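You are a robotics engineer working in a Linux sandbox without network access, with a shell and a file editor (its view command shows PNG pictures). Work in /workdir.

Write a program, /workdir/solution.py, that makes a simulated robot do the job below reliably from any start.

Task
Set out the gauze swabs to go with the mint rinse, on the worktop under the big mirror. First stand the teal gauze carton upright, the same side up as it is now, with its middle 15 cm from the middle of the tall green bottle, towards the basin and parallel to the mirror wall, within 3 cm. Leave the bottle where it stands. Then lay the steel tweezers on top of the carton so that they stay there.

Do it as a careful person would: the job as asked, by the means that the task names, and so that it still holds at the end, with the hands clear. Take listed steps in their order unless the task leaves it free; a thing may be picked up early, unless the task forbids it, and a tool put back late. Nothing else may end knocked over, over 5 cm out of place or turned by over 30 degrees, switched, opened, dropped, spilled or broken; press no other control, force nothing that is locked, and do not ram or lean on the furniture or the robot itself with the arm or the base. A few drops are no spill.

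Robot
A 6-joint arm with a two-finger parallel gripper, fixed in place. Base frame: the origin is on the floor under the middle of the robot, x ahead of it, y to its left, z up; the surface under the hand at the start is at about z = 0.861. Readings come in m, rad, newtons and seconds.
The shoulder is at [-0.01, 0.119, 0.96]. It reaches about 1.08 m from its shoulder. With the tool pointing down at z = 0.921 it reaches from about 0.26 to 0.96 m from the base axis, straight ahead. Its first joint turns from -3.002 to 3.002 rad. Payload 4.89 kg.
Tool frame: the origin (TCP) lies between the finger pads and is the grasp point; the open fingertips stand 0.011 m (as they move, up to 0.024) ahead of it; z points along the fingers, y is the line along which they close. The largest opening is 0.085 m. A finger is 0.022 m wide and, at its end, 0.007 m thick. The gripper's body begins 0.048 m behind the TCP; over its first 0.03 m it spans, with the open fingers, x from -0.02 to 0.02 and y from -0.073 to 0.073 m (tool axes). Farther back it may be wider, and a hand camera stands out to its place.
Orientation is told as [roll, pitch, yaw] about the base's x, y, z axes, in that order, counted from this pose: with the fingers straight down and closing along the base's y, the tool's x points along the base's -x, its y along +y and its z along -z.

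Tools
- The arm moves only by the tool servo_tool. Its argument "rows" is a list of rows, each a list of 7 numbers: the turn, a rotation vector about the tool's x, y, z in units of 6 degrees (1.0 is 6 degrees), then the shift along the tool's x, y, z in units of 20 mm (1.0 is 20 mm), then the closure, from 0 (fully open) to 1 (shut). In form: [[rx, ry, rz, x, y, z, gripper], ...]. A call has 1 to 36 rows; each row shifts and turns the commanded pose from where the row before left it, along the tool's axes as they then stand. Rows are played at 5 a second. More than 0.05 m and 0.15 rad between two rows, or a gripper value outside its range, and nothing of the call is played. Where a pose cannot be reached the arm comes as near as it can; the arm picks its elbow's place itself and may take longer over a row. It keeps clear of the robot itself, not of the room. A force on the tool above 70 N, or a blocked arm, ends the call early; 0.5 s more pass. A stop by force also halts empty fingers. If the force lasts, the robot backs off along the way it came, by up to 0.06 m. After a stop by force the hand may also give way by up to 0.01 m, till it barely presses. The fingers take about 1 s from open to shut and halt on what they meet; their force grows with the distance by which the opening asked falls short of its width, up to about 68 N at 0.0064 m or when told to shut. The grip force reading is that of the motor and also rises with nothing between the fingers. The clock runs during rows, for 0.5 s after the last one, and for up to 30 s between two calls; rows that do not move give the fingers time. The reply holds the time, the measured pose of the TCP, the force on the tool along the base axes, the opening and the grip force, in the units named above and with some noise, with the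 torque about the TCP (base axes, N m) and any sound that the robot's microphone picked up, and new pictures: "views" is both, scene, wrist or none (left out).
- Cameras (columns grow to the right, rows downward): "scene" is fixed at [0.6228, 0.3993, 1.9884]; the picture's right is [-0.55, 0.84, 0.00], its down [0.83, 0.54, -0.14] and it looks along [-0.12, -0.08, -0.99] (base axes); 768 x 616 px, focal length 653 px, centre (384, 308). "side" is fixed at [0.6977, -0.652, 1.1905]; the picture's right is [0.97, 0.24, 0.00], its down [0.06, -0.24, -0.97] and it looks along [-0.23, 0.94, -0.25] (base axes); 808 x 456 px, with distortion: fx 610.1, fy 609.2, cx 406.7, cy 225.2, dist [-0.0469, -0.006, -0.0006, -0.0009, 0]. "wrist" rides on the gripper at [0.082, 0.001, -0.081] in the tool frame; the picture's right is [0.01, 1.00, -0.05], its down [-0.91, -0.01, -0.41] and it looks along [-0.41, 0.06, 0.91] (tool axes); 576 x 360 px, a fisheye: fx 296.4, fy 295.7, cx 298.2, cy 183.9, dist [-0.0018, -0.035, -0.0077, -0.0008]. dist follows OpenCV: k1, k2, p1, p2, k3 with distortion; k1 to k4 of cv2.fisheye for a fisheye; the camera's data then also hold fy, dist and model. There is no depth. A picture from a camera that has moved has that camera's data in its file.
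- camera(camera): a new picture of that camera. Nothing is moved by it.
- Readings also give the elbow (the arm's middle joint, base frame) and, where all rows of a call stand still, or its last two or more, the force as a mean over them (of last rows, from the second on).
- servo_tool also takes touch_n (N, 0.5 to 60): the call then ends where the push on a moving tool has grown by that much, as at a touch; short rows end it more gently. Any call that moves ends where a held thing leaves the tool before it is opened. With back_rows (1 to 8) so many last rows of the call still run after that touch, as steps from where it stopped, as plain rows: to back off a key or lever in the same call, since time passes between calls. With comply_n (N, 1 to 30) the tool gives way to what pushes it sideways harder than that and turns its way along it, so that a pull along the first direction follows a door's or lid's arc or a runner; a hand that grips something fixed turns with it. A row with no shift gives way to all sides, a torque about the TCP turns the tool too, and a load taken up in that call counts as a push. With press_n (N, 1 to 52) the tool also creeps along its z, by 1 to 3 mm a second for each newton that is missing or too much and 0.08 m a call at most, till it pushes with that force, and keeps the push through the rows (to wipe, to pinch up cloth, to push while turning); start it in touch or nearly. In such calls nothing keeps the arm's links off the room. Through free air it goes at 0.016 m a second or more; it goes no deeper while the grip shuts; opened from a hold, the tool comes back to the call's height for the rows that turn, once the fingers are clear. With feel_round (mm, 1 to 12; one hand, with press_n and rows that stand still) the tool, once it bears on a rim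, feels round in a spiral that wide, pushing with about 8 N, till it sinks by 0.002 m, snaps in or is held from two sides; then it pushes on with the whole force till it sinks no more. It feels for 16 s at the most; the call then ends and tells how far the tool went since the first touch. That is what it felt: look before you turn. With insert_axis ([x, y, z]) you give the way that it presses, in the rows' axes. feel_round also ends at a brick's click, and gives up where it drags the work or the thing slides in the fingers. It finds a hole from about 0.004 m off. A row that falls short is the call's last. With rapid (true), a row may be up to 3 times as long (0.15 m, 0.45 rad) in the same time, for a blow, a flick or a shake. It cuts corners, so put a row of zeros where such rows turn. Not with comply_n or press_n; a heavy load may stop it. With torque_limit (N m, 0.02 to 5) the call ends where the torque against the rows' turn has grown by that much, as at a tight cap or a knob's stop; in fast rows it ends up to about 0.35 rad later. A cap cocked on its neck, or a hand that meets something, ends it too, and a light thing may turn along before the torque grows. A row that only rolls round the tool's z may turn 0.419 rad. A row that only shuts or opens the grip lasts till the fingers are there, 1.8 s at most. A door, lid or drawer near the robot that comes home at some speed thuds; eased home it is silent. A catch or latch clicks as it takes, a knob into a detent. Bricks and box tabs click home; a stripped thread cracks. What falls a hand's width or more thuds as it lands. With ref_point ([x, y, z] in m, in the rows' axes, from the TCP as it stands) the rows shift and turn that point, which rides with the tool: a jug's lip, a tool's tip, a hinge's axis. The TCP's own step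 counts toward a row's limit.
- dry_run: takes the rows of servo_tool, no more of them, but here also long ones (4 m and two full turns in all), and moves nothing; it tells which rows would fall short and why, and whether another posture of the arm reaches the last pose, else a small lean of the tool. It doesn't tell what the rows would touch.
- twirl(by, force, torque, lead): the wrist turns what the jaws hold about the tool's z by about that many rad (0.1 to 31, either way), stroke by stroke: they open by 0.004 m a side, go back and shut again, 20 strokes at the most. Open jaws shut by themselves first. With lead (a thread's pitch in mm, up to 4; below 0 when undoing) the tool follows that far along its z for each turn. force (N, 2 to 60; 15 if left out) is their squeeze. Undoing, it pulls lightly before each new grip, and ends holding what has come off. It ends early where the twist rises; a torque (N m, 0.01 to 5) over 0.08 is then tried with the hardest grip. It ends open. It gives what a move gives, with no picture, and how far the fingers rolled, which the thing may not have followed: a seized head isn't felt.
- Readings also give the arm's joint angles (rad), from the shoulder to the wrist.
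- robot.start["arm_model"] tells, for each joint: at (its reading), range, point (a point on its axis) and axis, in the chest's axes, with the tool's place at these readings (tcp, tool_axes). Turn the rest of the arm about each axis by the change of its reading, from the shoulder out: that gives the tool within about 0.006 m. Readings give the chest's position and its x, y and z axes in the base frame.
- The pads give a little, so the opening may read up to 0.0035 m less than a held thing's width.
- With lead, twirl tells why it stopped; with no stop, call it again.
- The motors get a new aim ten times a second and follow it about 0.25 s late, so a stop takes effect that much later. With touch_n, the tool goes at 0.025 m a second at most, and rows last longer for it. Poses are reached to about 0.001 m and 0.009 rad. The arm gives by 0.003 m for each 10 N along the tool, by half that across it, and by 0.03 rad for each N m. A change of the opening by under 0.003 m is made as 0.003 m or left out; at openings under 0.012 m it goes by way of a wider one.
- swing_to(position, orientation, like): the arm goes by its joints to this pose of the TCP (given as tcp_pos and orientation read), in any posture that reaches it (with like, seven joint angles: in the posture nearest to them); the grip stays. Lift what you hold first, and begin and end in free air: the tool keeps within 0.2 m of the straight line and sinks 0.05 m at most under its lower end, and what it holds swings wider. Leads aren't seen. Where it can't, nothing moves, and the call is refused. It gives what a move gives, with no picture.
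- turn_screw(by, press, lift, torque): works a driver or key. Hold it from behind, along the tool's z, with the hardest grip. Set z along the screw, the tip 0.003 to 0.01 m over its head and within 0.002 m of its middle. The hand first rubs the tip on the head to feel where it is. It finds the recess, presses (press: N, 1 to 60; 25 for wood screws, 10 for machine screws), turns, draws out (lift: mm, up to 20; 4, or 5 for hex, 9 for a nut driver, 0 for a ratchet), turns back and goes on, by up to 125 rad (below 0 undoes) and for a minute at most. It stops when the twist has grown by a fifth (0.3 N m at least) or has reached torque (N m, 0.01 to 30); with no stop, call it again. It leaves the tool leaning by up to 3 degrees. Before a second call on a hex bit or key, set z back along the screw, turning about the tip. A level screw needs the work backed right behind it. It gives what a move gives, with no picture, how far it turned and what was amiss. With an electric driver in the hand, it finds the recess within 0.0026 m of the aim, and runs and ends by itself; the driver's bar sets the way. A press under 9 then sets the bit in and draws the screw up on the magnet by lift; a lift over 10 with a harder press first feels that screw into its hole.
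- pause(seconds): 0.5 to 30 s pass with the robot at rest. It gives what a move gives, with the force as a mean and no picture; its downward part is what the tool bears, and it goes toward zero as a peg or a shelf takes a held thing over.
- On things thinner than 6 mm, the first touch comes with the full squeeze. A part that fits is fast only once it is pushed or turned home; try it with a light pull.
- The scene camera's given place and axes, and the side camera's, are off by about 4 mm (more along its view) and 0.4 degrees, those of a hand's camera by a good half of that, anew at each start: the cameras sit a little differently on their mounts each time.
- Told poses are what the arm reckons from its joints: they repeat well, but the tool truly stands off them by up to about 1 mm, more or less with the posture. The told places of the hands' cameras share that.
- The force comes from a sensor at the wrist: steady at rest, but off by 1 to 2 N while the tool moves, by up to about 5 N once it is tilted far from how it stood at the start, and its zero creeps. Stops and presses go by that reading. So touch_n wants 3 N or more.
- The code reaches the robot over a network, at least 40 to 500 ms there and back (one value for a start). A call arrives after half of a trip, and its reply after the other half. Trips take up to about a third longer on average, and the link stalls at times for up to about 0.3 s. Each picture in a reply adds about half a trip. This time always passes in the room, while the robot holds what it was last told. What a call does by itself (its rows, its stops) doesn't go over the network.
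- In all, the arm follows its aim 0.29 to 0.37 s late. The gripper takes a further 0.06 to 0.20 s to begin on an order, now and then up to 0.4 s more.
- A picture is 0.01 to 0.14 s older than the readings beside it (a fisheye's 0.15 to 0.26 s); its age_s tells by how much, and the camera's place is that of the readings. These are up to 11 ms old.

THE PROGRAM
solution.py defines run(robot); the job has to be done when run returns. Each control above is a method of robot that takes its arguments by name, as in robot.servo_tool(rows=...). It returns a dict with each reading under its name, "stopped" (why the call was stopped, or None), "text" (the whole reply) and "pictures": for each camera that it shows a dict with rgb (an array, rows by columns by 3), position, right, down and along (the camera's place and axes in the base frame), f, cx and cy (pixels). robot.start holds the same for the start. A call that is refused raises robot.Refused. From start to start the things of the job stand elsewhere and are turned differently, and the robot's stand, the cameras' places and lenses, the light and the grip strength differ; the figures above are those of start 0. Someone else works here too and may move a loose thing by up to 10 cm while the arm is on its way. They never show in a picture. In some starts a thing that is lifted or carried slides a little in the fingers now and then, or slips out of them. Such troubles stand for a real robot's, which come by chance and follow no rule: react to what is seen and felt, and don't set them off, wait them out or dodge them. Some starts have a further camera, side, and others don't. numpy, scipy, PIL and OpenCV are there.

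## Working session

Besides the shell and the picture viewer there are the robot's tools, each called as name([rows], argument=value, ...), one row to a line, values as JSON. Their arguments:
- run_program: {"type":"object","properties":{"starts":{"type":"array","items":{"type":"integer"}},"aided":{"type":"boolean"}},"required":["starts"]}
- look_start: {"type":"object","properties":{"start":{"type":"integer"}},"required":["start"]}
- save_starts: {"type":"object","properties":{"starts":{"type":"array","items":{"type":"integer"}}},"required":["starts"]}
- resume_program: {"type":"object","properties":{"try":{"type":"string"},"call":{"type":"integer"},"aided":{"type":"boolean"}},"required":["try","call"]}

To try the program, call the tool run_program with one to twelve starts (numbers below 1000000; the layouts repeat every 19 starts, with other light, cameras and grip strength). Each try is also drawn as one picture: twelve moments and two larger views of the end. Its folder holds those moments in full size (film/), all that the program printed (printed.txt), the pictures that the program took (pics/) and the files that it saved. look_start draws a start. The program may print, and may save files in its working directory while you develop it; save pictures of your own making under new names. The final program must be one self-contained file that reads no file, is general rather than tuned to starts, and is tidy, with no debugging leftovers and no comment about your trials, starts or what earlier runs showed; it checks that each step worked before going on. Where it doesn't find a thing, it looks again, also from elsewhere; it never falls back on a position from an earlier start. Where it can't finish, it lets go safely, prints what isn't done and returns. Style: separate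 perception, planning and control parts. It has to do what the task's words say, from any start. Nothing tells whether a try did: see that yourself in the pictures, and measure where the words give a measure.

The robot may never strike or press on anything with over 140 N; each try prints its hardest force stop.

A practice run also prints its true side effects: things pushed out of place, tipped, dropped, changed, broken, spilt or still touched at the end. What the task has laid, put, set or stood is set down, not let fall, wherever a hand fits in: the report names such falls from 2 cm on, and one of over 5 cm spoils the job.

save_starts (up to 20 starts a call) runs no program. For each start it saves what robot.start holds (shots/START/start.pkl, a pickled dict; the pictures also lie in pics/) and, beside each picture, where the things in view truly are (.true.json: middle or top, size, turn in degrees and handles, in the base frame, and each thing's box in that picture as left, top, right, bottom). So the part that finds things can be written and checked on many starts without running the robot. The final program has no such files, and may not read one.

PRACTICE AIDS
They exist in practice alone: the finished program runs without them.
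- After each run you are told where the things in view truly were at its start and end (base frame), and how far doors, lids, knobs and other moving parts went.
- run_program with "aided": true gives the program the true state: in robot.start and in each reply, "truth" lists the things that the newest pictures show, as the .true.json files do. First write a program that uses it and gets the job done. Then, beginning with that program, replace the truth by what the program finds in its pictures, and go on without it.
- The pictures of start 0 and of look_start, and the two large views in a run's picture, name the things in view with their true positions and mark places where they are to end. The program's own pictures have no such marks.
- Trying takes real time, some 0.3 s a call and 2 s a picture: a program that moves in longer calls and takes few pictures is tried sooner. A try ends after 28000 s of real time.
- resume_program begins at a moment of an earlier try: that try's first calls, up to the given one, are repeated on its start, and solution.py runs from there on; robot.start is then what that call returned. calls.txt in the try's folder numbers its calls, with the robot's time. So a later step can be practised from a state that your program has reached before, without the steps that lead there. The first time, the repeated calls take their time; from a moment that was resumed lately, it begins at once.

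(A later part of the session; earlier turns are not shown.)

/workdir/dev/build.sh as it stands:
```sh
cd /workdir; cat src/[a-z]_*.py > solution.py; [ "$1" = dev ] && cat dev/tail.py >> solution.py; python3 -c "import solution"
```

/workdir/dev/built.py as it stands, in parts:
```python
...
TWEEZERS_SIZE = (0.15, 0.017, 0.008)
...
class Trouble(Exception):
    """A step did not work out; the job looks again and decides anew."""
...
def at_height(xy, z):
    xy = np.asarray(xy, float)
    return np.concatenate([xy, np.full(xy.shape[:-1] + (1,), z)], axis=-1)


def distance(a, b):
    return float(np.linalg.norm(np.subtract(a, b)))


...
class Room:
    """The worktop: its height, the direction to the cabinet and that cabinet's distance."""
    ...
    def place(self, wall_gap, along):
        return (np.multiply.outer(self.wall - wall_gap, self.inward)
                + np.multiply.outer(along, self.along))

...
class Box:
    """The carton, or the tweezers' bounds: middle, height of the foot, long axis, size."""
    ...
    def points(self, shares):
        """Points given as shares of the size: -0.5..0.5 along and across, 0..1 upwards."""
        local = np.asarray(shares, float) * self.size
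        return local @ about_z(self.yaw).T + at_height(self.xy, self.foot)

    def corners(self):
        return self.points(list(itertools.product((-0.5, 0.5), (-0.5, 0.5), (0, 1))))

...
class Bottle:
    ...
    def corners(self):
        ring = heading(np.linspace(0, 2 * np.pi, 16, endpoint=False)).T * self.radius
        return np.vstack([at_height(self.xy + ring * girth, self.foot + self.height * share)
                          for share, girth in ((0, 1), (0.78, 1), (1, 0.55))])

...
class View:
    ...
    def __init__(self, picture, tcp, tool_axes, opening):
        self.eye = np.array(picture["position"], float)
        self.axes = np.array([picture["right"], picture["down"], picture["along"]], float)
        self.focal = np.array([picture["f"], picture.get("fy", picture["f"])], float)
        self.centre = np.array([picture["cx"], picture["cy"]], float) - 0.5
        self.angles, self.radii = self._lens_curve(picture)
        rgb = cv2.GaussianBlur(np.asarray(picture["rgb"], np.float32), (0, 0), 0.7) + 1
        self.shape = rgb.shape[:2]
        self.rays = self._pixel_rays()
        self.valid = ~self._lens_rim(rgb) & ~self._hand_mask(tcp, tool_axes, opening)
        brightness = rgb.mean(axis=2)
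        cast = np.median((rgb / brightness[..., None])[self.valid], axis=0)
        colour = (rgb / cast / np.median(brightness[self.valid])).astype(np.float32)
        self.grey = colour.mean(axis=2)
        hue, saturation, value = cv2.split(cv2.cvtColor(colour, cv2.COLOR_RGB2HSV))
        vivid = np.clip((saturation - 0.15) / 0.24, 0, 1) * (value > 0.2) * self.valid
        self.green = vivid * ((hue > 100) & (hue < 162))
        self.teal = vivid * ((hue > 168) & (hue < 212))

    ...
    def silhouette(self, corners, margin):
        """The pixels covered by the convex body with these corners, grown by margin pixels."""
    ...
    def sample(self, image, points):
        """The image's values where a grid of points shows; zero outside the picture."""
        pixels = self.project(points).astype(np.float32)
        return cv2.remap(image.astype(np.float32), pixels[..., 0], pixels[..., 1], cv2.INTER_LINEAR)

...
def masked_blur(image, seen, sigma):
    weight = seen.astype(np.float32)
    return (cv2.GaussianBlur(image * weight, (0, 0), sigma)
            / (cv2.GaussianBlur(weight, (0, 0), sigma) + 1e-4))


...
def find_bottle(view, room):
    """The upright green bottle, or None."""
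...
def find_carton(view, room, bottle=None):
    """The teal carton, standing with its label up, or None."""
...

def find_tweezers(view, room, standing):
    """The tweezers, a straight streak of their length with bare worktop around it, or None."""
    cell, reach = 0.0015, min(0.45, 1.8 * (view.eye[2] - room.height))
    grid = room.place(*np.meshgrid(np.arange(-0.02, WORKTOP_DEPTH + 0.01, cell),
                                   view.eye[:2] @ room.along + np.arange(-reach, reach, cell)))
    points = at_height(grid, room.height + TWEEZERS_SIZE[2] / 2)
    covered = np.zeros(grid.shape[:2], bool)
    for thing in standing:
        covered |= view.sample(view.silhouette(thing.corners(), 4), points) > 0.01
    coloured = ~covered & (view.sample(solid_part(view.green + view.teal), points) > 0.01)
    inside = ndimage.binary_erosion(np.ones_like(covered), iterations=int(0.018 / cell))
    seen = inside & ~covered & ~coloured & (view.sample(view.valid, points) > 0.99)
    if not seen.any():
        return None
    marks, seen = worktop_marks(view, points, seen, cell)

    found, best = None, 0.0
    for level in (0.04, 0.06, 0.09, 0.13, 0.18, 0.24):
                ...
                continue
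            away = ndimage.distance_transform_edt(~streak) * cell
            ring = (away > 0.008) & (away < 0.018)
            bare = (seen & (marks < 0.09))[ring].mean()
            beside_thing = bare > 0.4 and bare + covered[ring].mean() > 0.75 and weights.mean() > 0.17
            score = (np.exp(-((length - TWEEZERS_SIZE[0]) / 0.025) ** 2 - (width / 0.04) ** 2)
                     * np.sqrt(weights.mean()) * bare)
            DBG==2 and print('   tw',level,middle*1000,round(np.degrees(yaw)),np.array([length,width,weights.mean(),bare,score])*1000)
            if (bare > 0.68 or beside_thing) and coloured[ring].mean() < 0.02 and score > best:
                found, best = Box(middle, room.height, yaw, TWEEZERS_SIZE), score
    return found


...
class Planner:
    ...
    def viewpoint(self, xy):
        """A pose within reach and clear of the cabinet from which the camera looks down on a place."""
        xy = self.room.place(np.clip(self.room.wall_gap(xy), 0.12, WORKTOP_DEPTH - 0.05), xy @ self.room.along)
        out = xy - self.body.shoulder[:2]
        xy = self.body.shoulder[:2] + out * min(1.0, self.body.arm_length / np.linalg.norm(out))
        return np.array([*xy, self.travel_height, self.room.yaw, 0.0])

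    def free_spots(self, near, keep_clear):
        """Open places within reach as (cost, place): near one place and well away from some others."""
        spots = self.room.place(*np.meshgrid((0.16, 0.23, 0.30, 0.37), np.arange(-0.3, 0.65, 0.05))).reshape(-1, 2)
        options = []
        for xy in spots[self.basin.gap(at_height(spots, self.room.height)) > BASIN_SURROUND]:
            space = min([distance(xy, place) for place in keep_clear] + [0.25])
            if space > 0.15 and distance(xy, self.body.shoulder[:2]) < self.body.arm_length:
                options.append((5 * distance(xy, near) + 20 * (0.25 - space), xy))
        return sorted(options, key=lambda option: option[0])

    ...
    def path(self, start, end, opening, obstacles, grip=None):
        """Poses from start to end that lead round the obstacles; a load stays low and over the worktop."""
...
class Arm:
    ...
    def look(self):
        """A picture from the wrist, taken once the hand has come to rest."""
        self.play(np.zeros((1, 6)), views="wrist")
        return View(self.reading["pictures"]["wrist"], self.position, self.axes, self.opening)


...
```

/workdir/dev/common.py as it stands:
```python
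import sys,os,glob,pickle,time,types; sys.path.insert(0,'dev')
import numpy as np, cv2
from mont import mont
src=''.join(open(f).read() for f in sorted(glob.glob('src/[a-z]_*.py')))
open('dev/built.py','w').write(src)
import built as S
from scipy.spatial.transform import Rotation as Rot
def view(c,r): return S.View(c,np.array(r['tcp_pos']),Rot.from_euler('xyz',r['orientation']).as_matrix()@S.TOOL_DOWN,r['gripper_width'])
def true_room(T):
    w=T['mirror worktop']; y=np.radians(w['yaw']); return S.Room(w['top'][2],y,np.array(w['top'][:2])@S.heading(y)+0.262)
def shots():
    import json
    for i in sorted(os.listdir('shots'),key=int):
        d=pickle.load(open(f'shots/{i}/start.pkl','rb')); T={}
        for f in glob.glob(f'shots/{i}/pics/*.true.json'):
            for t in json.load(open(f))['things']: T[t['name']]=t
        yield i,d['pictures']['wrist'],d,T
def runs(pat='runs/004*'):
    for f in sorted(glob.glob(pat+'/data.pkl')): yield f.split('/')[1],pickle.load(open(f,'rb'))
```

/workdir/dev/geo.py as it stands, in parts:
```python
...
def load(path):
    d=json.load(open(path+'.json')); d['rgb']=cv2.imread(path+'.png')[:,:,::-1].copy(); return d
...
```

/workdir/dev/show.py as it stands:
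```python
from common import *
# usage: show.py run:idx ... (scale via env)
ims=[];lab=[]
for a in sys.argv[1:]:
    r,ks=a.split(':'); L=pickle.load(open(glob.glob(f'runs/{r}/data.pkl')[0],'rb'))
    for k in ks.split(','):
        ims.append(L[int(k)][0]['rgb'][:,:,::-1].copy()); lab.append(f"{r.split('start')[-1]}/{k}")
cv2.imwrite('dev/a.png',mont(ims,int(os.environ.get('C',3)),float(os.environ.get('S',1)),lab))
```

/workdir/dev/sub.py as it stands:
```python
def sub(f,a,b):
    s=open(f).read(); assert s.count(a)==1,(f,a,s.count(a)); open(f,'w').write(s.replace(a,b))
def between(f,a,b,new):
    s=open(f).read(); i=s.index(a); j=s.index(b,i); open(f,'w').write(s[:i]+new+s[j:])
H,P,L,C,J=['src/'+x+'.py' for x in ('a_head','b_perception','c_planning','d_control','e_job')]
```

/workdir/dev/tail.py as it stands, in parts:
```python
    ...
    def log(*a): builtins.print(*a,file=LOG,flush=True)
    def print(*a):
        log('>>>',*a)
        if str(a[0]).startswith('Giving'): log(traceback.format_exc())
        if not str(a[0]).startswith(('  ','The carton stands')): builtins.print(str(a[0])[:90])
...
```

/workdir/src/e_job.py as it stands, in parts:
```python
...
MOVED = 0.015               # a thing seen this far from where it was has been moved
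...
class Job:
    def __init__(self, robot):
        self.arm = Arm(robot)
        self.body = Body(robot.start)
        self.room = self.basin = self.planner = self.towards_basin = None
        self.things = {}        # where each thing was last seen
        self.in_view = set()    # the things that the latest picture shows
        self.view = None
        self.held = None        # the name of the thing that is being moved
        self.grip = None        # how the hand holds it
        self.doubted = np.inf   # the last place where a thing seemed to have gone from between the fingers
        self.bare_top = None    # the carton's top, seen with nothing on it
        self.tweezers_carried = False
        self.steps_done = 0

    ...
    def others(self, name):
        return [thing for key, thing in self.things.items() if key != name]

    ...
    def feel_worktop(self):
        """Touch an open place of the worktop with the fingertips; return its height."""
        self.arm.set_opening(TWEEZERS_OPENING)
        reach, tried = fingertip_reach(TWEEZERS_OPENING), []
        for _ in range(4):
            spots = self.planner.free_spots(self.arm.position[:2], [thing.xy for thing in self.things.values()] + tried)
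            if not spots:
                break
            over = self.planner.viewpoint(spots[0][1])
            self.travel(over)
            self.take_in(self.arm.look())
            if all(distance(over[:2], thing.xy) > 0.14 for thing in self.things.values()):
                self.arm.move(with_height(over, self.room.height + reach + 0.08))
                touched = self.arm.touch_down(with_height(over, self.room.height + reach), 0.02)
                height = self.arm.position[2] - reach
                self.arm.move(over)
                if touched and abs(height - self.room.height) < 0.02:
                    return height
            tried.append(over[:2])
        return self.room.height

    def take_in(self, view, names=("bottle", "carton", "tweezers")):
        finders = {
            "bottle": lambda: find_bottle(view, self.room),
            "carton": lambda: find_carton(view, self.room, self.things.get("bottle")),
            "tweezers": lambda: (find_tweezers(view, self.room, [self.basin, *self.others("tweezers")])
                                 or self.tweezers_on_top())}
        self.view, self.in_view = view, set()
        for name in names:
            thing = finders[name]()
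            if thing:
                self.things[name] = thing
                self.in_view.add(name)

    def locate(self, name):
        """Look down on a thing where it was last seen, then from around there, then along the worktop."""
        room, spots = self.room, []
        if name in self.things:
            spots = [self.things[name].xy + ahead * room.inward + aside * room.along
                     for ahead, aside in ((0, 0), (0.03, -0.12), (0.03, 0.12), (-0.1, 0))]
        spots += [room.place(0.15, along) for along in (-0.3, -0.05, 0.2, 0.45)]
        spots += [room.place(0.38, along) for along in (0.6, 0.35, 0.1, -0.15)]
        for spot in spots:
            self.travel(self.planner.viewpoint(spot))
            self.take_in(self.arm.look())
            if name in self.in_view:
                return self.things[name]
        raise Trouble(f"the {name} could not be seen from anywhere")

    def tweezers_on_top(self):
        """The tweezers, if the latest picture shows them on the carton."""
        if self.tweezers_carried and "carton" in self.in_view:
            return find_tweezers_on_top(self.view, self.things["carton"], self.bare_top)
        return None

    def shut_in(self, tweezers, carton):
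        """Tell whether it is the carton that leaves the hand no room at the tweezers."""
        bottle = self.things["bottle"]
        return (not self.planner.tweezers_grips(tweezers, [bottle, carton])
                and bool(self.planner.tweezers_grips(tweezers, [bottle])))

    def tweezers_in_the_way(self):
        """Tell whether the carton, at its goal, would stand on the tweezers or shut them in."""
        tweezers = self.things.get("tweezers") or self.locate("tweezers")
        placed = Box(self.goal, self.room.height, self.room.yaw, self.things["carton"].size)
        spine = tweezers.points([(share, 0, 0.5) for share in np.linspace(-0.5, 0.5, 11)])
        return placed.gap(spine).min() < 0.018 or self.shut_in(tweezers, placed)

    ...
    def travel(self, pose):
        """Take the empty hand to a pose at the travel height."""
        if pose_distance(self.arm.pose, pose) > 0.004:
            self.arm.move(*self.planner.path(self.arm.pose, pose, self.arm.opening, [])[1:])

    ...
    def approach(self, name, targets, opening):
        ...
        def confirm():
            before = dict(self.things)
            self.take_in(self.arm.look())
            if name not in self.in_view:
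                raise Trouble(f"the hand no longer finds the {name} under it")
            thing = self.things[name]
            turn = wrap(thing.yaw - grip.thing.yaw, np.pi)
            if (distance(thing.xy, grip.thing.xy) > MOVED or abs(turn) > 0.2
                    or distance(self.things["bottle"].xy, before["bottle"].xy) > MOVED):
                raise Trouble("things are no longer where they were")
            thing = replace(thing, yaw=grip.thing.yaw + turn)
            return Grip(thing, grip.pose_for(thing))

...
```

```bash
cd /workdir && cat > dev/e21.py <<'E'
import sys; sys.path.insert(0,'dev')
from sub import *
sub(P,'''def find_tweezers(view, room, standing):''','''def crispness(view, streak, usable):
    """The fine contrast across a streak; a shadow or a reflection on the worktop has next to none."""
    shade = np.log(view.grey)
    fine = (masked_blur(shade, usable, 3.0) - masked_blur(shade, usable, 1.0)) * usable
    shares = np.dstack(np.meshgrid(np.linspace(-0.4, 0.4, 30), np.linspace(-0.8, 0.8, 25), indexing="ij"))
    return float(np.median(np.ptp(view.sample(fine, streak.points(at_height(shares, 0.5))), axis=1)))


def find_tweezers(view, room, standing):''')
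sub(P,'''    covered = np.zeros(grid.shape[:2], bool)
    for thing in standing:
        covered |= view.sample(view.silhouette(thing.corners(), 4), points) > 0.01
''','''    hidden = np.any([view.silhouette(thing.corners(), 4) for thing in standing], axis=0)
    covered = view.sample(hidden, points) > 0.01
''')
sub(P,'''            if (bare > 0.68 or beside_thing) and coloured[ring].mean() < 0.02 and score > best:
                found, best = Box(middle, room.height, yaw, TWEEZERS_SIZE), score
''','''            tweezers = Box(middle, room.height, yaw, TWEEZERS_SIZE)
            if ((bare > 0.68 or beside_thing) and coloured[ring].mean() < 0.02 and score > best
                    and crispness(view, tweezers, view.valid & ~hidden) > 0.06):
                found, best = tweezers, score
''')
sub(P,'''        self.eye = np.array(picture["position"], float)
''','''        self.tcp = tcp
        self.eye = np.array(picture["position"], float)
''')
between(J,'    def take_in(','    def tweezers_on_top','''    def take_in(self, view, names=("bottle", "carton", "tweezers")):
        """Note the things that a picture shows."""
        finders = {
            "bottle": lambda: find_bottle(view, self.room),
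            "carton": lambda: find_carton(view, self.room, self.things.get("bottle")),
            "tweezers": lambda: (find_tweezers(view, self.room, [self.basin, *self.others("tweezers")])
                                 or self.tweezers_on_top())}
        self.view, self.in_view, self.glimpsed = view, set(), set()
        for name in names:
            thing, known = finders[name](), self.things.get(name)
            if thing and (name == "bottle" or self.planner.is_over(view.tcp, thing)):
                self.things[name] = thing
                self.in_view.add(name)
            elif thing:     # seen at a slant, which only tells whether it has clearly moved
                self.things[name] = known if known and distance(known.xy, thing.xy) < 2 * MOVED else thing
                self.glimpsed.add(name)

    def look_down_on(self, xy):
        self.travel(self.planner.viewpoint(xy))
        self.take_in(self.arm.look())

    def locate(self, name):
        """Look down on a thing where it was last seen, then from around there, then along the worktop."""
        room, spots = self.room, []
        if name in self.things:
            spots = [self.things[name].xy + ahead * room.inward + aside * room.along
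                     for ahead, aside in ((0, 0), (0.03, -0.12), (0.03, 0.12), (-0.1, 0))]
        spots += [room.place(0.15, along) for along in (-0.3, -0.05, 0.2, 0.45)]
        spots += [room.place(0.38, along) for along in (0.6, 0.35, 0.1, -0.15)]
        for spot in spots:
            self.look_down_on(spot)
            nearer = [0, -0.06, 0.06] if name in self.glimpsed else []
            while nearer and name not in self.in_view:
                self.look_down_on(self.things[name].xy + nearer.pop(0) * room.along)
            if name in self.in_view:
                return self.things[name]
        raise Trouble(f"the {name} could not be seen from anywhere")

''')
sub(J,'''        self.in_view = set()    # the things that the latest picture shows
''','''        self.in_view = set()    # the things that the latest picture shows well
        self.glimpsed = set()   # those that it shows only roughly
''')
sub(J,'''            self.travel(over)
            self.take_in(self.arm.look())
''','''            self.look_down_on(over[:2])
''')
sub(J,'''        tweezers = self.things.get("tweezers") or self.locate("tweezers")
''','''        if "tweezers" in self.things and distance(self.things["tweezers"].xy, self.goal) > 0.2:
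            return False
        tweezers = self.locate("tweezers")
''')
sub(L,'''    def free_spots(''','''    def is_over(self, tcp, thing):
        """Tell whether the hand is about straight over a thing, or as nearly as it can be."""
        return min(distance(tcp[:2], thing.xy), distance(tcp[:2], self.viewpoint(thing.xy)[:2])) < 0.08

    def free_spots(''')
sub(J,'''before["bottle"].xy) > MOVED):''','''before["bottle"].xy) > 1.5 * MOVED):''')
E
python3 dev/e21.py && bash dev/build.sh dev && grep -n "in_view" src/e_job.py && cat > dev/t22.py <<'E'
from common import *
L=pickle.load(open('runs/016_start11/data.pkl','rb')); c,r,T=L[11]; v=view(c,r); room=S.Room(0.86705,0.1012,0.853)
b=S.find_bottle(v,room); ca=S.find_carton(v,room,b); o=S.crispness
S.crispness=lambda *a:(print(a[1].xy,o(*a)),o(*a))[1]
print(S.find_tweezers(v,room,[b,ca]))
E
python3 dev/t22.py
```

```text
18:        self.in_view = set()    # the things that the latest picture shows well
48:        on_top = "tweezers" in self.in_view and self.things["tweezers"].foot > carton.foot
51:        if "bottle" not in self.in_view:
134:        self.view, self.in_view, self.glimpsed = view, set(), set()
139:                self.in_view.add(name)
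159:            while nearer and name not in self.in_view:
161:            if name in self.in_view:
167:        if self.tweezers_carried and "carton" in self.in_view:
226:            if name not in self.in_view:
[0.63443694 0.34427349] 0.04512857645750046
None
```

```bash
cd /workdir && cat > dev/e22.py <<'E'
import sys; sys.path.insert(0,'dev')
from sub import *
sub(J,'''            if thing and (name == "bottle" or self.planner.is_over(view.tcp, thing)):''','''            if thing and (name == "bottle" or thing.foot > self.room.height or self.planner.is_over(view.tcp, thing)):''')
E
python3 dev/e22.py && bash dev/build.sh dev && sed -n 124,166p src/e_job.py
```

```text
            tried.append(over[:2])
        return self.room.height

    def take_in(self, view, names=("bottle", "carton", "tweezers")):
        """Note the things that a picture shows."""
        finders = {
            "bottle": lambda: find_bottle(view, self.room),
            "carton": lambda: find_carton(view, self.room, self.things.get("bottle")),
            "tweezers": lambda: (find_tweezers(view, self.room, [self.basin, *self.others("tweezers")])
                                 or self.tweezers_on_top())}
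        self.view, self.in_view, self.glimpsed = view, set(), set()
        for name in names:
            thing, known = finders[name](), self.things.get(name)
            if thing and (name == "bottle" or thing.foot > self.room.height or self.planner.is_over(view.tcp, thing)):
                self.things[name] = thing
                self.in_view.add(name)
            elif thing:     # seen at a slant, which only tells whether it has clearly moved
                self.things[name] = known if known and distance(known.xy, thing.xy) < 2 * MOVED else thing
                self.glimpsed.add(name)

    def look_down_on(self, xy):
        self.travel(self.planner.viewpoint(xy))
        self.take_in(self.arm.look())

    def locate(self, name):
        """Look down on a thing where it was last seen, then from around there, then along the worktop."""
        room, spots = self.room, []
        if name in self.things:
            spots = [self.things[name].xy + ahead * room.inward + aside * room.along
                     for ahead, aside in ((0, 0), (0.03, -0.12), (0.03, 0.12), (-0.1, 0))]
        spots += [room.place(0.15, along) for along in (-0.3, -0.05, 0.2, 0.45)]
        spots += [room.place(0.38, along) for along in (0.6, 0.35, 0.1, -0.15)]
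        for spot in spots:
            self.look_down_on(spot)
            nearer = [0, -0.06, 0.06] if name in self.glimpsed else []
            while nearer and name not in self.in_view:
                self.look_down_on(self.things[name].xy + nearer.pop(0) * room.along)
            if name in self.in_view:
                return self.things[name]
        raise Trouble(f"the {name} could not be seen from anywhere")

    def tweezers_on_top(self):
        """The tweezers, if the latest picture shows them on the carton."""
```

run_program(starts=[50,203,215,226,229,231,242,252], aided=true)

```text
start 50: the program ran to its end; ended at 309 s after 137 calls; force stops 0; side effects: none; picture: runs/018_start50/film.png
truly, at the start (base frame, m): gauze box middle [0.837, 0.268, 0.883], turned -5.0 degrees; mirror worktop top [0.634, 0.105, 0.853], turned -5.0 degrees; tweezers middle [0.746, -0.288, 0.857], turned -68.0 degrees; x-ray sensor middle [0.533, -0.448, 0.857], turned -5.0 degrees; sensor lead middle [0.529, -0.45, 0.856]; glass cabinet right door middle [0.873, -0.445, 1.018], slid to 0.0 (shut 0.0, open 0.72); eugenol dropper bottle middle [0.97, -0.272, 1.182], turned -95.0 degrees; bur stand middle [0.962, -0.352, 1.166], turned -95.0 degrees; hygiene trolley top drawer middle [0.526, -0.326, 0.684], slid to 0.0 (shut 0.0, open 0.31); mask box middle [0.985, -0.324, 0.946], turned -95.0 degrees
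truly, at the end (base frame, m): gauze box middle [0.503, 0.05, 0.883], turned -5.0 degrees; mirror worktop top [0.634, 0.105, 0.853], turned -5.0 degrees; tweezers middle [0.504, 0.051, 0.917], turned -5.0 degrees; mint rinse bottle middle [0.508, 0.2, 0.948], turned -5.0 degrees; mirror cabinet top drawer middle [0.583, 0.083, 0.707], slid to 0.0 (shut 0.0, open 0.36)
truly, parts that move: glass cabinet right door slides from 0 (shut) to 720 (open) mm: 0 at the start, 0 to 0 on the way, 0 at the end; hygiene trolley top drawer slides from 0 (shut) to 310 (open) mm: 0 at the start, 0 to 0 on the way, 0 at the end; glass cabinet left door slides from 0 (shut) to 720 (open) mm: 0 at the start, 0 to 0 on the way, 0 at the end; corner cabinet top drawer slides from 0 (shut) to 360 (open) mm: 0 at the start, 0 to 0 on the way, 0 at the end; corner cabinet second drawer slides from 0 (shut) to 360 (open) mm: 0 at the start, 0 to 0 on the way, 0 at the end; mirror cabinet top drawer slides from 0 (shut) to 360 (open) mm: 0 at the start, 0 to 0 on the way, 0 at the end; mirror cabinet second drawer slides from 0 (shut) to 360 (open) mm: 0 at the start, 0 to 0 on the way, 0 at the end; hygiene trolley fourth drawer slides from 0 (shut) to 310 (open) mm: 0 at the start, 0 to 0 on the way, 0 at the end
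Looking again, because the carton slid in the fingers.
Looking again, because a move fell short (stopped in row 12: the held thing left the tool;
Done: the carton stands beside the bottle and the tweezers lie on it.

start 203: the program ran to its end; ended at 167 s after 83 calls; force stops 0; side effects: none; picture: runs/018_start203/film.png
truly, at the start (base frame, m): gauze box middle [0.753, 0.463, 0.894], turned 5.0 degrees; mirror worktop top [0.646, 0.215, 0.864], turned 5.0 degrees; tweezers middle [0.874, -0.139, 0.868], turned 46.0 degrees; mint rinse bottle middle [0.692, 0.105, 0.959], turned 5.0 degrees
truly, at the end (base frame, m): gauze box middle [0.705, -0.049, 0.894], turned 5.0 degrees; mirror worktop top [0.646, 0.215, 0.864], turned 5.0 degrees; tweezers middle [0.709, -0.049, 0.928], turned 4.0 degrees; mint rinse bottle middle [0.692, 0.105, 0.959], turned 5.0 degrees; eugenol dropper bottle middle [1.041, -0.1, 1.193], turned -85.0 degrees; glass cabinet right door middle [0.975, -0.288, 1.029], slid to 0.0 (shut 0.0, open 0.72); bur stand middle [1.048, -0.18, 1.176], turned -85.0 degrees; mask box middle [1.065, -0.149, 0.957], turned -85.0 degrees; bond dropper bottle middle [1.054, -0.26, 1.193], turned -85.0 degrees; x-ray sensor middle [0.655, -0.381, 0.867], turned 43.0 degrees; sensor lead middle [0.65, -0.382, 0.867]; putty catalyst tub middle [1.074, 0.074, 0.954], turned -46.0 degrees
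truly, parts that move: hygiene trolley top drawer slides from 0 (shut) to 310 (open) mm: 0 at the start, 0 to 0 on the way, 0 at the end; glass cabinet right door slides from 0 (shut) to 720 (open) mm: 0 at the start, 0 to 0 on the way, 0 at the end; hygiene trolley fourth drawer slides from 0 (shut) to 310 (open) mm: 0 at the start, 0 to 0 on the way, 0 at the end; mirror cabinet top drawer slides from 0 (shut) to 360 (open) mm: 0 at the start, 0 to 0 on the way, 0 at the end; glass cabinet left door slides from 0 (shut) to 720 (open) mm: 0 at the start, 0 to 0 on the way, 0 at the end; corner cabinet top drawer slides from 0 (shut) to 360 (open) mm: 0 at the start, 0 to 0 on the way, 0 at the end; corner cabinet second drawer slides from 0 (shut) to 360 (open) mm: 0 at the start, 0 to 0 on the way, 0 at the end; mirror cabinet second drawer slides from 0 (shut) to 360 (open) mm: 0 at the start, 0 to 0 on the way, 0 at the end
Done: the carton stands beside the bottle and the tweezers lie on it.

start 215: the program ran to its end; ended at 248 s after 106 calls; force stops 0; side effects: none; picture: runs/018_start215/film.png
truly, at the start (base frame, m): gauze box middle [0.418, 0.626, 0.884], turned 5.0 degrees; mirror worktop top [0.628, 0.276, 0.854], turned 5.0 degrees; tweezers middle [0.757, 0.031, 0.858], turned 97.0 degrees
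truly, at the end (base frame, m): gauze box middle [0.844, -0.013, 0.884], turned 4.0 degrees; mirror worktop top [0.628, 0.276, 0.854], turned 5.0 degrees; tweezers middle [0.825, -0.015, 0.918], turned -175.0 degrees; mint rinse bottle middle [0.829, 0.135, 0.949], turned 5.0 degrees; eugenol dropper bottle middle [1.024, -0.038, 1.183], turned -85.0 degrees; bur stand middle [1.03, -0.118, 1.167], turned -85.0 degrees; glass cabinet right door middle [0.958, -0.225, 1.019], slid to 0.0 (shut 0.0, open 0.72); mask box middle [1.048, -0.086, 0.947], turned -85.0 degrees; putty catalyst tub middle [1.033, 0.093, 0.945], turned -85.0 degrees; bond dropper bottle middle [1.037, -0.197, 1.183], turned -85.0 degrees; primer dropper bottle middle [1.042, -0.257, 1.183], turned -85.0 degrees; x-ray sensor middle [0.624, -0.286, 0.858], turned 5.0 degrees; sensor lead middle [0.62, -0.29, 0.857]; putty base tub middle [1.064, -0.285, 0.945], turned -85.0 degrees; putty base tub middle [1.013, 0.333, 0.945], turned -85.0 degrees
truly, parts that move: hygiene trolley top drawer slides from 0 (shut) to 310 (open) mm: 0 at the start, 0 to 0 on the way, 0 at the end; glass cabinet right door slides from 0 (shut) to 720 (open) mm: 0 at the start, 0 to 0 on the way, 0 at the end; hygiene trolley fourth drawer slides from 0 (shut) to 310 (open) mm: 0 at the start, 0 to 0 on the way, 0 at the end; mirror cabinet top drawer slides from 0 (shut) to 360 (open) mm: 0 at the start, 0 to 0 on the way, 0 at the end; hygiene trolley third drawer slides from 0 (shut) to 310 (open) mm: 0 at the start, 0 to 0 on the way, 0 at the end; corner cabinet top drawer slides from 0 (shut) to 360 (open) mm: 0 at the start, 0 to 0 on the way, 0 at the end; corner cabinet second drawer slides from 0 (shut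) to 360 (open) mm: 0 at the start, 0 to 0 on the way, 0 at the end; glass cabinet left door slides from 0 (shut) to 720 (open) mm: 0 at the start, 0 to 0 on the way, 0 at the end
Looking again, because the hand no longer finds the carton under it.
Done: the carton stands beside the bottle and the tweezers lie on it.

start 226: the program ran to its end; ended at 348 s after 196 calls; force stops 0; side effects: none; picture: runs/018_start226/film.png
truly, at the start (base frame, m): gauze box middle [0.699, 0.584, 0.886], turned -3.0 degrees; mirror worktop top [0.583, 0.2, 0.856], turned -3.0 degrees; tweezers middle [0.403, -0.175, 0.86], turned 56.0 degrees; mint rinse bottle middle [0.481, 0.332, 0.951], turned -3.0 degrees
truly, at the end (base frame, m): gauze box middle [0.699, 0.584, 0.886], turned -3.0 degrees; mirror worktop top [0.583, 0.2, 0.856], turned -3.0 degrees; tweezers middle [0.403, -0.175, 0.86], turned 56.0 degrees; glass cabinet left door middle [0.871, 0.526, 1.021], slid to 0.0 (shut 0.0, open 0.72); bond dropper bottle middle [0.966, 0.498, 1.185], turned -93.0 degrees; saline bottle middle [0.97, 0.588, 1.222], turned -93.0 degrees; gum gel bottle middle [0.988, 0.557, 0.967], turned -93.0 degrees; saline bottle middle [0.993, 0.647, 0.979], turned -93.0 degrees; alcohol bottle middle [0.985, 0.477, 0.979], turned -93.0 degrees; fluoride gel bottle middle [0.996, 0.727, 0.967], turned -93.0 degrees; glove box middle [0.958, 0.338, 1.182], turned -93.0 degrees; mint rinse bottle middle [0.481, 0.332, 0.951], turned -3.0 degrees; fluoride gel bottle middle [0.999, 0.796, 0.967], turned -93.0 degrees; polishing paste tub middle [0.978, 0.337, 0.932], turned -93.0 degrees
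truly, parts that move: glass cabinet left door slides from 0 (shut) to 720 (open) mm: 0 at the start, 0 to 0 on the way, 0 at the end; glass cabinet right door slides from 0 (shut) to 720 (open) mm: 0 at the start, 0 to 0 on the way, 0 at the end; setting timer button slides from 0 (shut) to 3 (open) mm: -0 at the start, -0 to -0 on the way, -0 at the end; hygiene trolley top drawer slides from 0 (shut) to 310 (open) mm: 0 at the start, 0 to 0 on the way, 0 at the end; hygiene trolley fourth drawer slides from 0 (shut) to 310 (open) mm: 0 at the start, 0 to 0 on the way, 0 at the end; corner cabinet top drawer slides from 0 (shut) to 360 (open) mm: 55.6 at the start, 55.6 to 55.6 on the way, 55.6 at the end; mirror cabinet top drawer slides from 0 (shut) to 360 (open) mm: 68.9 at the start, 68.9 to 68.9 on the way, 68.9 at the end
Looking again, because the hand no longer finds the carton under it.
Looking again, because the hand no longer finds the carton under it.
Looking again, because the hand no longer finds the carton under it.
Looking again, because the hand no longer finds the carton under it.
Looking again, because the hand no longer finds the carton under it.
Looking again, because the hand no longer finds the carton under it.
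Looking again, because the hand no longer finds the carton under it.
Looking again, because the hand no longer finds the carton under it.
Looking again, because the hand no longer finds the carton under it.
Looking again, because the hand no longer finds the carton under it.
Looking again, because the hand no longer finds the carton under it.
Looking again, because the hand no longer finds the carton under it.
Looking again, because the hand no longer finds the carton under it.
Looking again, because the hand no longer finds the carton under it.
Looking again, because the hand no longer finds the carton under it.
Looking again, because the hand no longer finds the carton under it.
Looking again, because the hand no longer finds the carton under it.
Looking again, because the hand no longer finds the carton under it.
Looking again, because the hand no longer finds the carton under it.
Looking again, because the hand no longer finds the carton under it.
Not done: standing the carton beside the bottle; laying the tweezers on the carton.

start 229: the program ran to its end; ended at 198 s after 80 calls; force stops 0; side effects: none; picture: runs/018_start229/film.png
truly, at the start (base frame, m): gauze box middle [0.734, 0.43, 0.888], turned 3.0 degrees; mirror worktop top [0.625, 0.265, 0.858], turned 3.0 degrees; tweezers middle [0.581, 0.026, 0.862], turned 5.0 degrees; mint rinse bottle middle [0.684, 0.281, 0.953], turned 3.0 degrees
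truly, at the end (base frame, m): gauze box middle [0.693, 0.128, 0.888], turned 3.0 degrees; mirror worktop top [0.625, 0.265, 0.858], turned 3.0 degrees; tweezers middle [0.693, 0.129, 0.922], turned 4.0 degrees; mint rinse bottle middle [0.684, 0.281, 0.953], turned 3.0 degrees; putty catalyst tub middle [1.026, 0.073, 0.948], turned -87.0 degrees; eugenol dropper bottle middle [1.013, -0.058, 1.187], turned -87.0 degrees; putty base tub middle [1.012, 0.312, 0.948], turned -87.0 degrees; mirror cabinet top drawer middle [0.578, 0.235, 0.712], slid to 0.0 (shut 0.0, open 0.36); bur stand middle [1.018, -0.138, 1.17], turned -87.0 degrees; glove box middle [0.984, 0.441, 1.184], turned -87.0 degrees; glass cabinet left door middle [0.884, 0.516, 1.023], slid to 0.1029 (shut 0.0, open 0.72); mask box middle [1.036, -0.107, 0.951], turned -87.0 degrees
truly, parts that move: glass cabinet left door slides from 0 (shut) to 720 (open) mm: 102.9 at the start, 102.9 to 102.9 on the way, 102.9 at the end; glass cabinet right door slides from 0 (shut) to 720 (open) mm: 0 at the start, 0 to 0 on the way, 0 at the end; setting timer button slides from 0 (shut) to 3 (open) mm: -0 at the start, -0 to -0 on the way, -0 at the end; hygiene trolley top drawer slides from 0 (shut) to 310 (open) mm: 0 at the start, 0 to 0 on the way, 0 at the end; hygiene trolley fourth drawer slides from 0 (shut) to 310 (open) mm: 0 at the start, 0 to 0 on the way, 0 at the end; mirror cabinet top drawer slides from 0 (shut) to 360 (open) mm: 0 at the start, 0 to 0 on the way, 0 at the end; corner cabinet top drawer slides from 0 (shut) to 360 (open) mm: 0 at the start, 0 to 0 on the way, 0 at the end; mirror cabinet second drawer slides from 0 (shut) to 360 (open) mm: 0 at the start, 0 to 0 on the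 way, 0 at the end
Done: the carton stands beside the bottle and the tweezers lie on it.

start 231: the program ran to its end; ended at 197 s after 97 calls; force stops 0; side effects: none; picture: runs/018_start231/film.png
truly, at the start (base frame, m): gauze box middle [0.571, 0.331, 0.9], turned 0.0 degrees; mirror worktop top [0.636, 0.166, 0.87], turned 0.0 degrees; tweezers middle [0.668, -0.165, 0.874], turned -45.0 degrees; sensor lead middle [0.567, -0.436, 0.873]; x-ray sensor middle [0.567, -0.44, 0.873], turned 1.0 degrees
truly, at the end (base frame, m): gauze box middle [0.677, 0.004, 0.9], turned 0.0 degrees; mirror worktop top [0.636, 0.166, 0.87], turned 0.0 degrees; tweezers middle [0.678, 0.002, 0.934], turned 0.0 degrees; mint rinse bottle middle [0.674, 0.154, 0.965], turned 0.0 degrees; putty base tub middle [0.985, 0.217, 0.96], turned -32.0 degrees; putty catalyst tub middle [1.049, -0.065, 0.96], turned -129.0 degrees
truly, parts that move: glass cabinet left door slides from 0 (shut) to 720 (open) mm: 0 at the start, 0 to 0 on the way, 0 at the end; corner cabinet top drawer slides from 0 (shut) to 360 (open) mm: 27.6 at the start, 27.6 to 27.6 on the way, 27.6 at the end; glass cabinet right door slides from 0 (shut) to 720 (open) mm: 0 at the start, 0 to 0 on the way, 0 at the end; mirror cabinet second drawer slides from 0 (shut) to 360 (open) mm: 53.1 at the start, 53.1 to 53.1 on the way, 53.1 at the end
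Looking again, because the fingers do not have the tweezers between them.
Done: the carton stands beside the bottle and the tweezers lie on it.

start 242: the program ran to its end; ended at 155 s after 81 calls; force stops 0; side effects: none; picture: runs/018_start242/film.png
truly, at the start (base frame, m): gauze box middle [0.582, 0.566, 0.89], turned 6.0 degrees; mirror worktop top [0.557, 0.238, 0.86], turned 6.0 degrees; tweezers middle [0.637, -0.079, 0.864], turned 116.0 degrees
truly, at the end (base frame, m): gauze box middle [0.762, 0.122, 0.89], turned 6.0 degrees; mirror worktop top [0.557, 0.238, 0.86], turned 6.0 degrees; tweezers middle [0.743, 0.119, 0.924], turned -174.0 degrees; mint rinse bottle middle [0.743, 0.274, 0.955], turned 6.0 degrees; putty catalyst tub middle [0.965, 0.063, 0.95], turned -84.0 degrees; eugenol dropper bottle middle [0.958, -0.068, 1.189], turned -84.0 degrees; putty base tub middle [0.941, 0.302, 0.95], turned -84.0 degrees; bur stand middle [0.966, -0.148, 1.172], turned -84.0 degrees; glove box middle [0.908, 0.429, 1.186], turned -84.0 degrees; mask box middle [0.983, -0.116, 0.953], turned -84.0 degrees; glass cabinet left door middle [0.806, 0.489, 1.025], slid to 0.1143 (shut 0.0, open 0.72); polishing paste tub middle [0.928, 0.431, 0.935], turned -84.0 degrees; glass cabinet right door middle [0.896, -0.257, 1.025], slid to 0.0 (shut 0.0, open 0.72); bond dropper bottle middle [0.974, -0.227, 1.189], turned -84.0 degrees
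truly, parts that move: glass cabinet left door slides from 0 (shut) to 720 (open) mm: 114.3 at the start, 114.3 to 114.3 on the way, 114.3 at the end; mirror cabinet top drawer slides from 0 (shut) to 360 (open) mm: 0 at the start, 0 to 0 on the way, 0 at the end; hygiene trolley top drawer slides from 0 (shut) to 310 (open) mm: 0 at the start, 0 to 0 on the way, 0 at the end; mirror cabinet second drawer slides from 0 (shut) to 360 (open) mm: 0 at the start, 0 to 0 on the way, 0 at the end; hygiene trolley fourth drawer slides from 0 (shut) to 310 (open) mm: 0 at the start, 0 to 0 on the way, 0 at the end; corner cabinet top drawer slides from 0 (shut) to 360 (open) mm: 0 at the start, 0 to 0 on the way, 0 at the end; glass cabinet right door slides from 0 (shut) to 720 (open) mm: 0 at the start, 0 to 0 on the way, 0 at the end; hygiene trolley third drawer slides from 0 (shut) to 310 (open) mm: 0 at the start, 0 to 0 on the way, 0 at the end
Done: the carton stands beside the bottle and the tweezers lie on it.

start 252: the program ran to its end; ended at 185 s after 78 calls; force stops 0; side effects: none; picture: runs/018_start252/film.png
truly, at the start (base frame, m): gauze box middle [0.428, 0.37, 0.888], turned 5.0 degrees; mirror worktop top [0.587, 0.231, 0.858], turned 5.0 degrees; tweezers middle [0.519, -0.098, 0.862], turned -69.0 degrees; mint rinse bottle middle [0.512, 0.272, 0.953], turned 5.0 degrees; mirror cabinet top drawer middle [0.488, 0.196, 0.712], slid to 0.0529 (shut 0.0, open 0.36); eugenol dropper bottle middle [0.983, -0.082, 1.187], turned -85.0 degrees
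truly, at the end (base frame, m): gauze box middle [0.524, 0.118, 0.888], turned 5.0 degrees; mirror worktop top [0.587, 0.231, 0.858], turned 5.0 degrees; tweezers middle [0.528, 0.117, 0.922], turned 4.0 degrees; mint rinse bottle middle [0.512, 0.272, 0.953], turned 5.0 degrees; mirror cabinet top drawer middle [0.488, 0.196, 0.712], slid to 0.0529 (shut 0.0, open 0.36); root file box middle [0.436, 0.166, 0.682], turned -84.0 degrees
truly, parts that move: mirror cabinet top drawer slides from 0 (shut) to 360 (open) mm: 52.9 at the start, 52.9 to 52.9 on the way, 52.9 at the end; glass cabinet left door slides from 0 (shut) to 720 (open) mm: 0 at the start, 0 to 0 on the way, 0 at the end; corner cabinet top drawer slides from 0 (shut) to 360 (open) mm: 0 at the start, 0 to 0 on the way, 0 at the end; mirror cabinet second drawer slides from 0 (shut) to 360 (open) mm: 55 at the start, 55 to 55 on the way, 55 at the end; hygiene trolley top drawer slides from 0 (shut) to 310 (open) mm: 0 at the start, 0 to 0 on the way, 0 at the end; glass cabinet right door slides from 0 (shut) to 720 (open) mm: 0 at the start, 0 to 0 on the way, 0 at the end; hygiene trolley fourth drawer slides from 0 (shut) to 310 (open) mm: 0 at the start, 0 to 0 on the way, 0 at the end; hygiene trolley third drawer slides from 0 (shut) to 310 (open) mm: 0 at the start, 0 to 0 on the way, 0 at the end
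Done: the carton stands beside the bottle and the tweezers lie on it.
```

```bash
cd /workdir && sed -n 25,48p runs/018_start226/log.txt | cut -c1-170; tail -1 runs/018_start226/log.txt; python3 dev/show.py 018_start226:4,5,6,7,8,9
```

```text
  t45.8 n28  [ 0.659  0.553  1.103 -0.037  0.003] F[-0.4, -1.0, 0.1] a0.0420 w0.0425 g0.0  
  t46.6 n1 ['wrist'] [ 0.659  0.552  1.103 -0.037  0.003] F[-0.6, -0.6, 0.5] a0.0420 w0.0425 g0.1  
LOOK 4 | b - ([0.481, 0.332, 0.951] -3.0 0) | c [0.696 0.583] -2 ([0.699, 0.584, 0.886] -3.0 0) | t - ([0.403, -0.175, 0.86] 56.0 0)
  t50.2 n11  [ 0.478  0.336  1.105 -0.04  -0.001] F[-0.2, 0.5, 0.4] a0.0420 w0.0425 g0.0  
  t51.1 n1 ['wrist'] [ 0.478  0.336  1.105 -0.045 -0.003] F[0.2, 0.4, 0.4] a0.0420 w0.0425 g0.0  
LOOK 5 | b [0.482 0.329] 0 ([0.481, 0.332, 0.951] -3.0 0) | c - ([0.699, 0.584, 0.886] -3.0 0) | t - ([0.403, -0.175, 0.86] 56.0 0)
  t53.6 n2  [ 0.478  0.336  1.105 -0.045 -0.003] F[0.4, 0.4, 0.2] a0.0850 w0.0851 g0.1  
  t56.9 n13  [ 0.696  0.584  1.105 -0.028 -0.278] F[-1.1, -0.4, 0.0] a0.0850 w0.0851 g0.0  
  t57.8 n1 ['wrist'] [ 0.696  0.584  1.105 -0.028 -0.278] F[-1.2, -0.7, -0.1] a0.0850 w0.0851 g0.0  
LOOK 6 | b - ([0.481, 0.332, 0.951] -3.0 0) | c - ([0.699, 0.584, 0.886] -3.0 0) | t - ([0.403, -0.175, 0.86] 56.0 0)
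>>> Looking again, because the hand no longer finds the carton under it.
  t59.2 n2  [ 0.696  0.584  1.105 -0.028 -0.278] F[-0.9, -0.6, -0.3] a0.0850 w0.0851 g0.1  
  t60.1 n1  [ 0.696  0.584  1.106 -0.028 -0.278] F[-1.1, -0.7, -0.5] a0.0850 w0.0851 g0.0  
  t61.6 n4  [ 0.663  0.552  1.107 -0.038 -0.002] F[-0.6, 0.1, -0.2] a0.0850 w0.0851 g0.1  
  t62.4 n1 ['wrist'] [ 0.663  0.552  1.106 -0.038  0.   ] F[-0.4, 0.4, -0.3] a0.0850 w0.0851 g0.0  
LOOK 7 | b - ([0.481, 0.332, 0.951] -3.0 0) | c [0.696 0.584] -1 ([0.699, 0.584, 0.886] -3.0 0) | t - ([0.403, -0.175, 0.86] 56.0 0)
  t66.0 n11  [ 0.481  0.33   1.106 -0.047  0.004] F[-0.5, -0.1, -0.2] a0.0850 w0.0851 g0.0  
  t66.8 n1 ['wrist'] [ 0.481  0.33   1.106 -0.047  0.004] F[-0.3, -0.2, -0.4] a0.0850 w0.0851 g0.0  
LOOK 8 | b [0.482 0.33 ] 0 ([0.481, 0.332, 0.951] -3.0 0) | c - ([0.699, 0.584, 0.886] -3.0 0) | t - ([0.403, -0.175, 0.86] 56.0 0)
  t68.7 n2  [ 0.481  0.33   1.106 -0.047  0.004] F[-0.4, 0.0, -0.1] a0.0850 w0.0851 g0.0  
  t72.0 n13  [ 0.695  0.584  1.106 -0.017 -0.277] F[-0.5, -0.6, -0.4] a0.0850 w0.0851 g0.1  
  t72.8 n1 ['wrist'] [ 0.695  0.583  1.106 -0.017 -0.277] F[-0.5, -0.7, -0.4] a0.0850 w0.0851 g0.2  
LOOK 9 | b - ([0.481, 0.332, 0.951] -3.0 0) | c - ([0.699, 0.584, 0.886] -3.0 0) | t - ([0.403, -0.175, 0.86] 56.0 0)
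>>> Looking again, because the hand no longer finds the carton under it.
Room(height=np.float64(0.85605), yaw=-0.04188790204786392, wall=0.8380000000000002) [-0.042 -0.999] [0.583, 0.2, 0.856]
```

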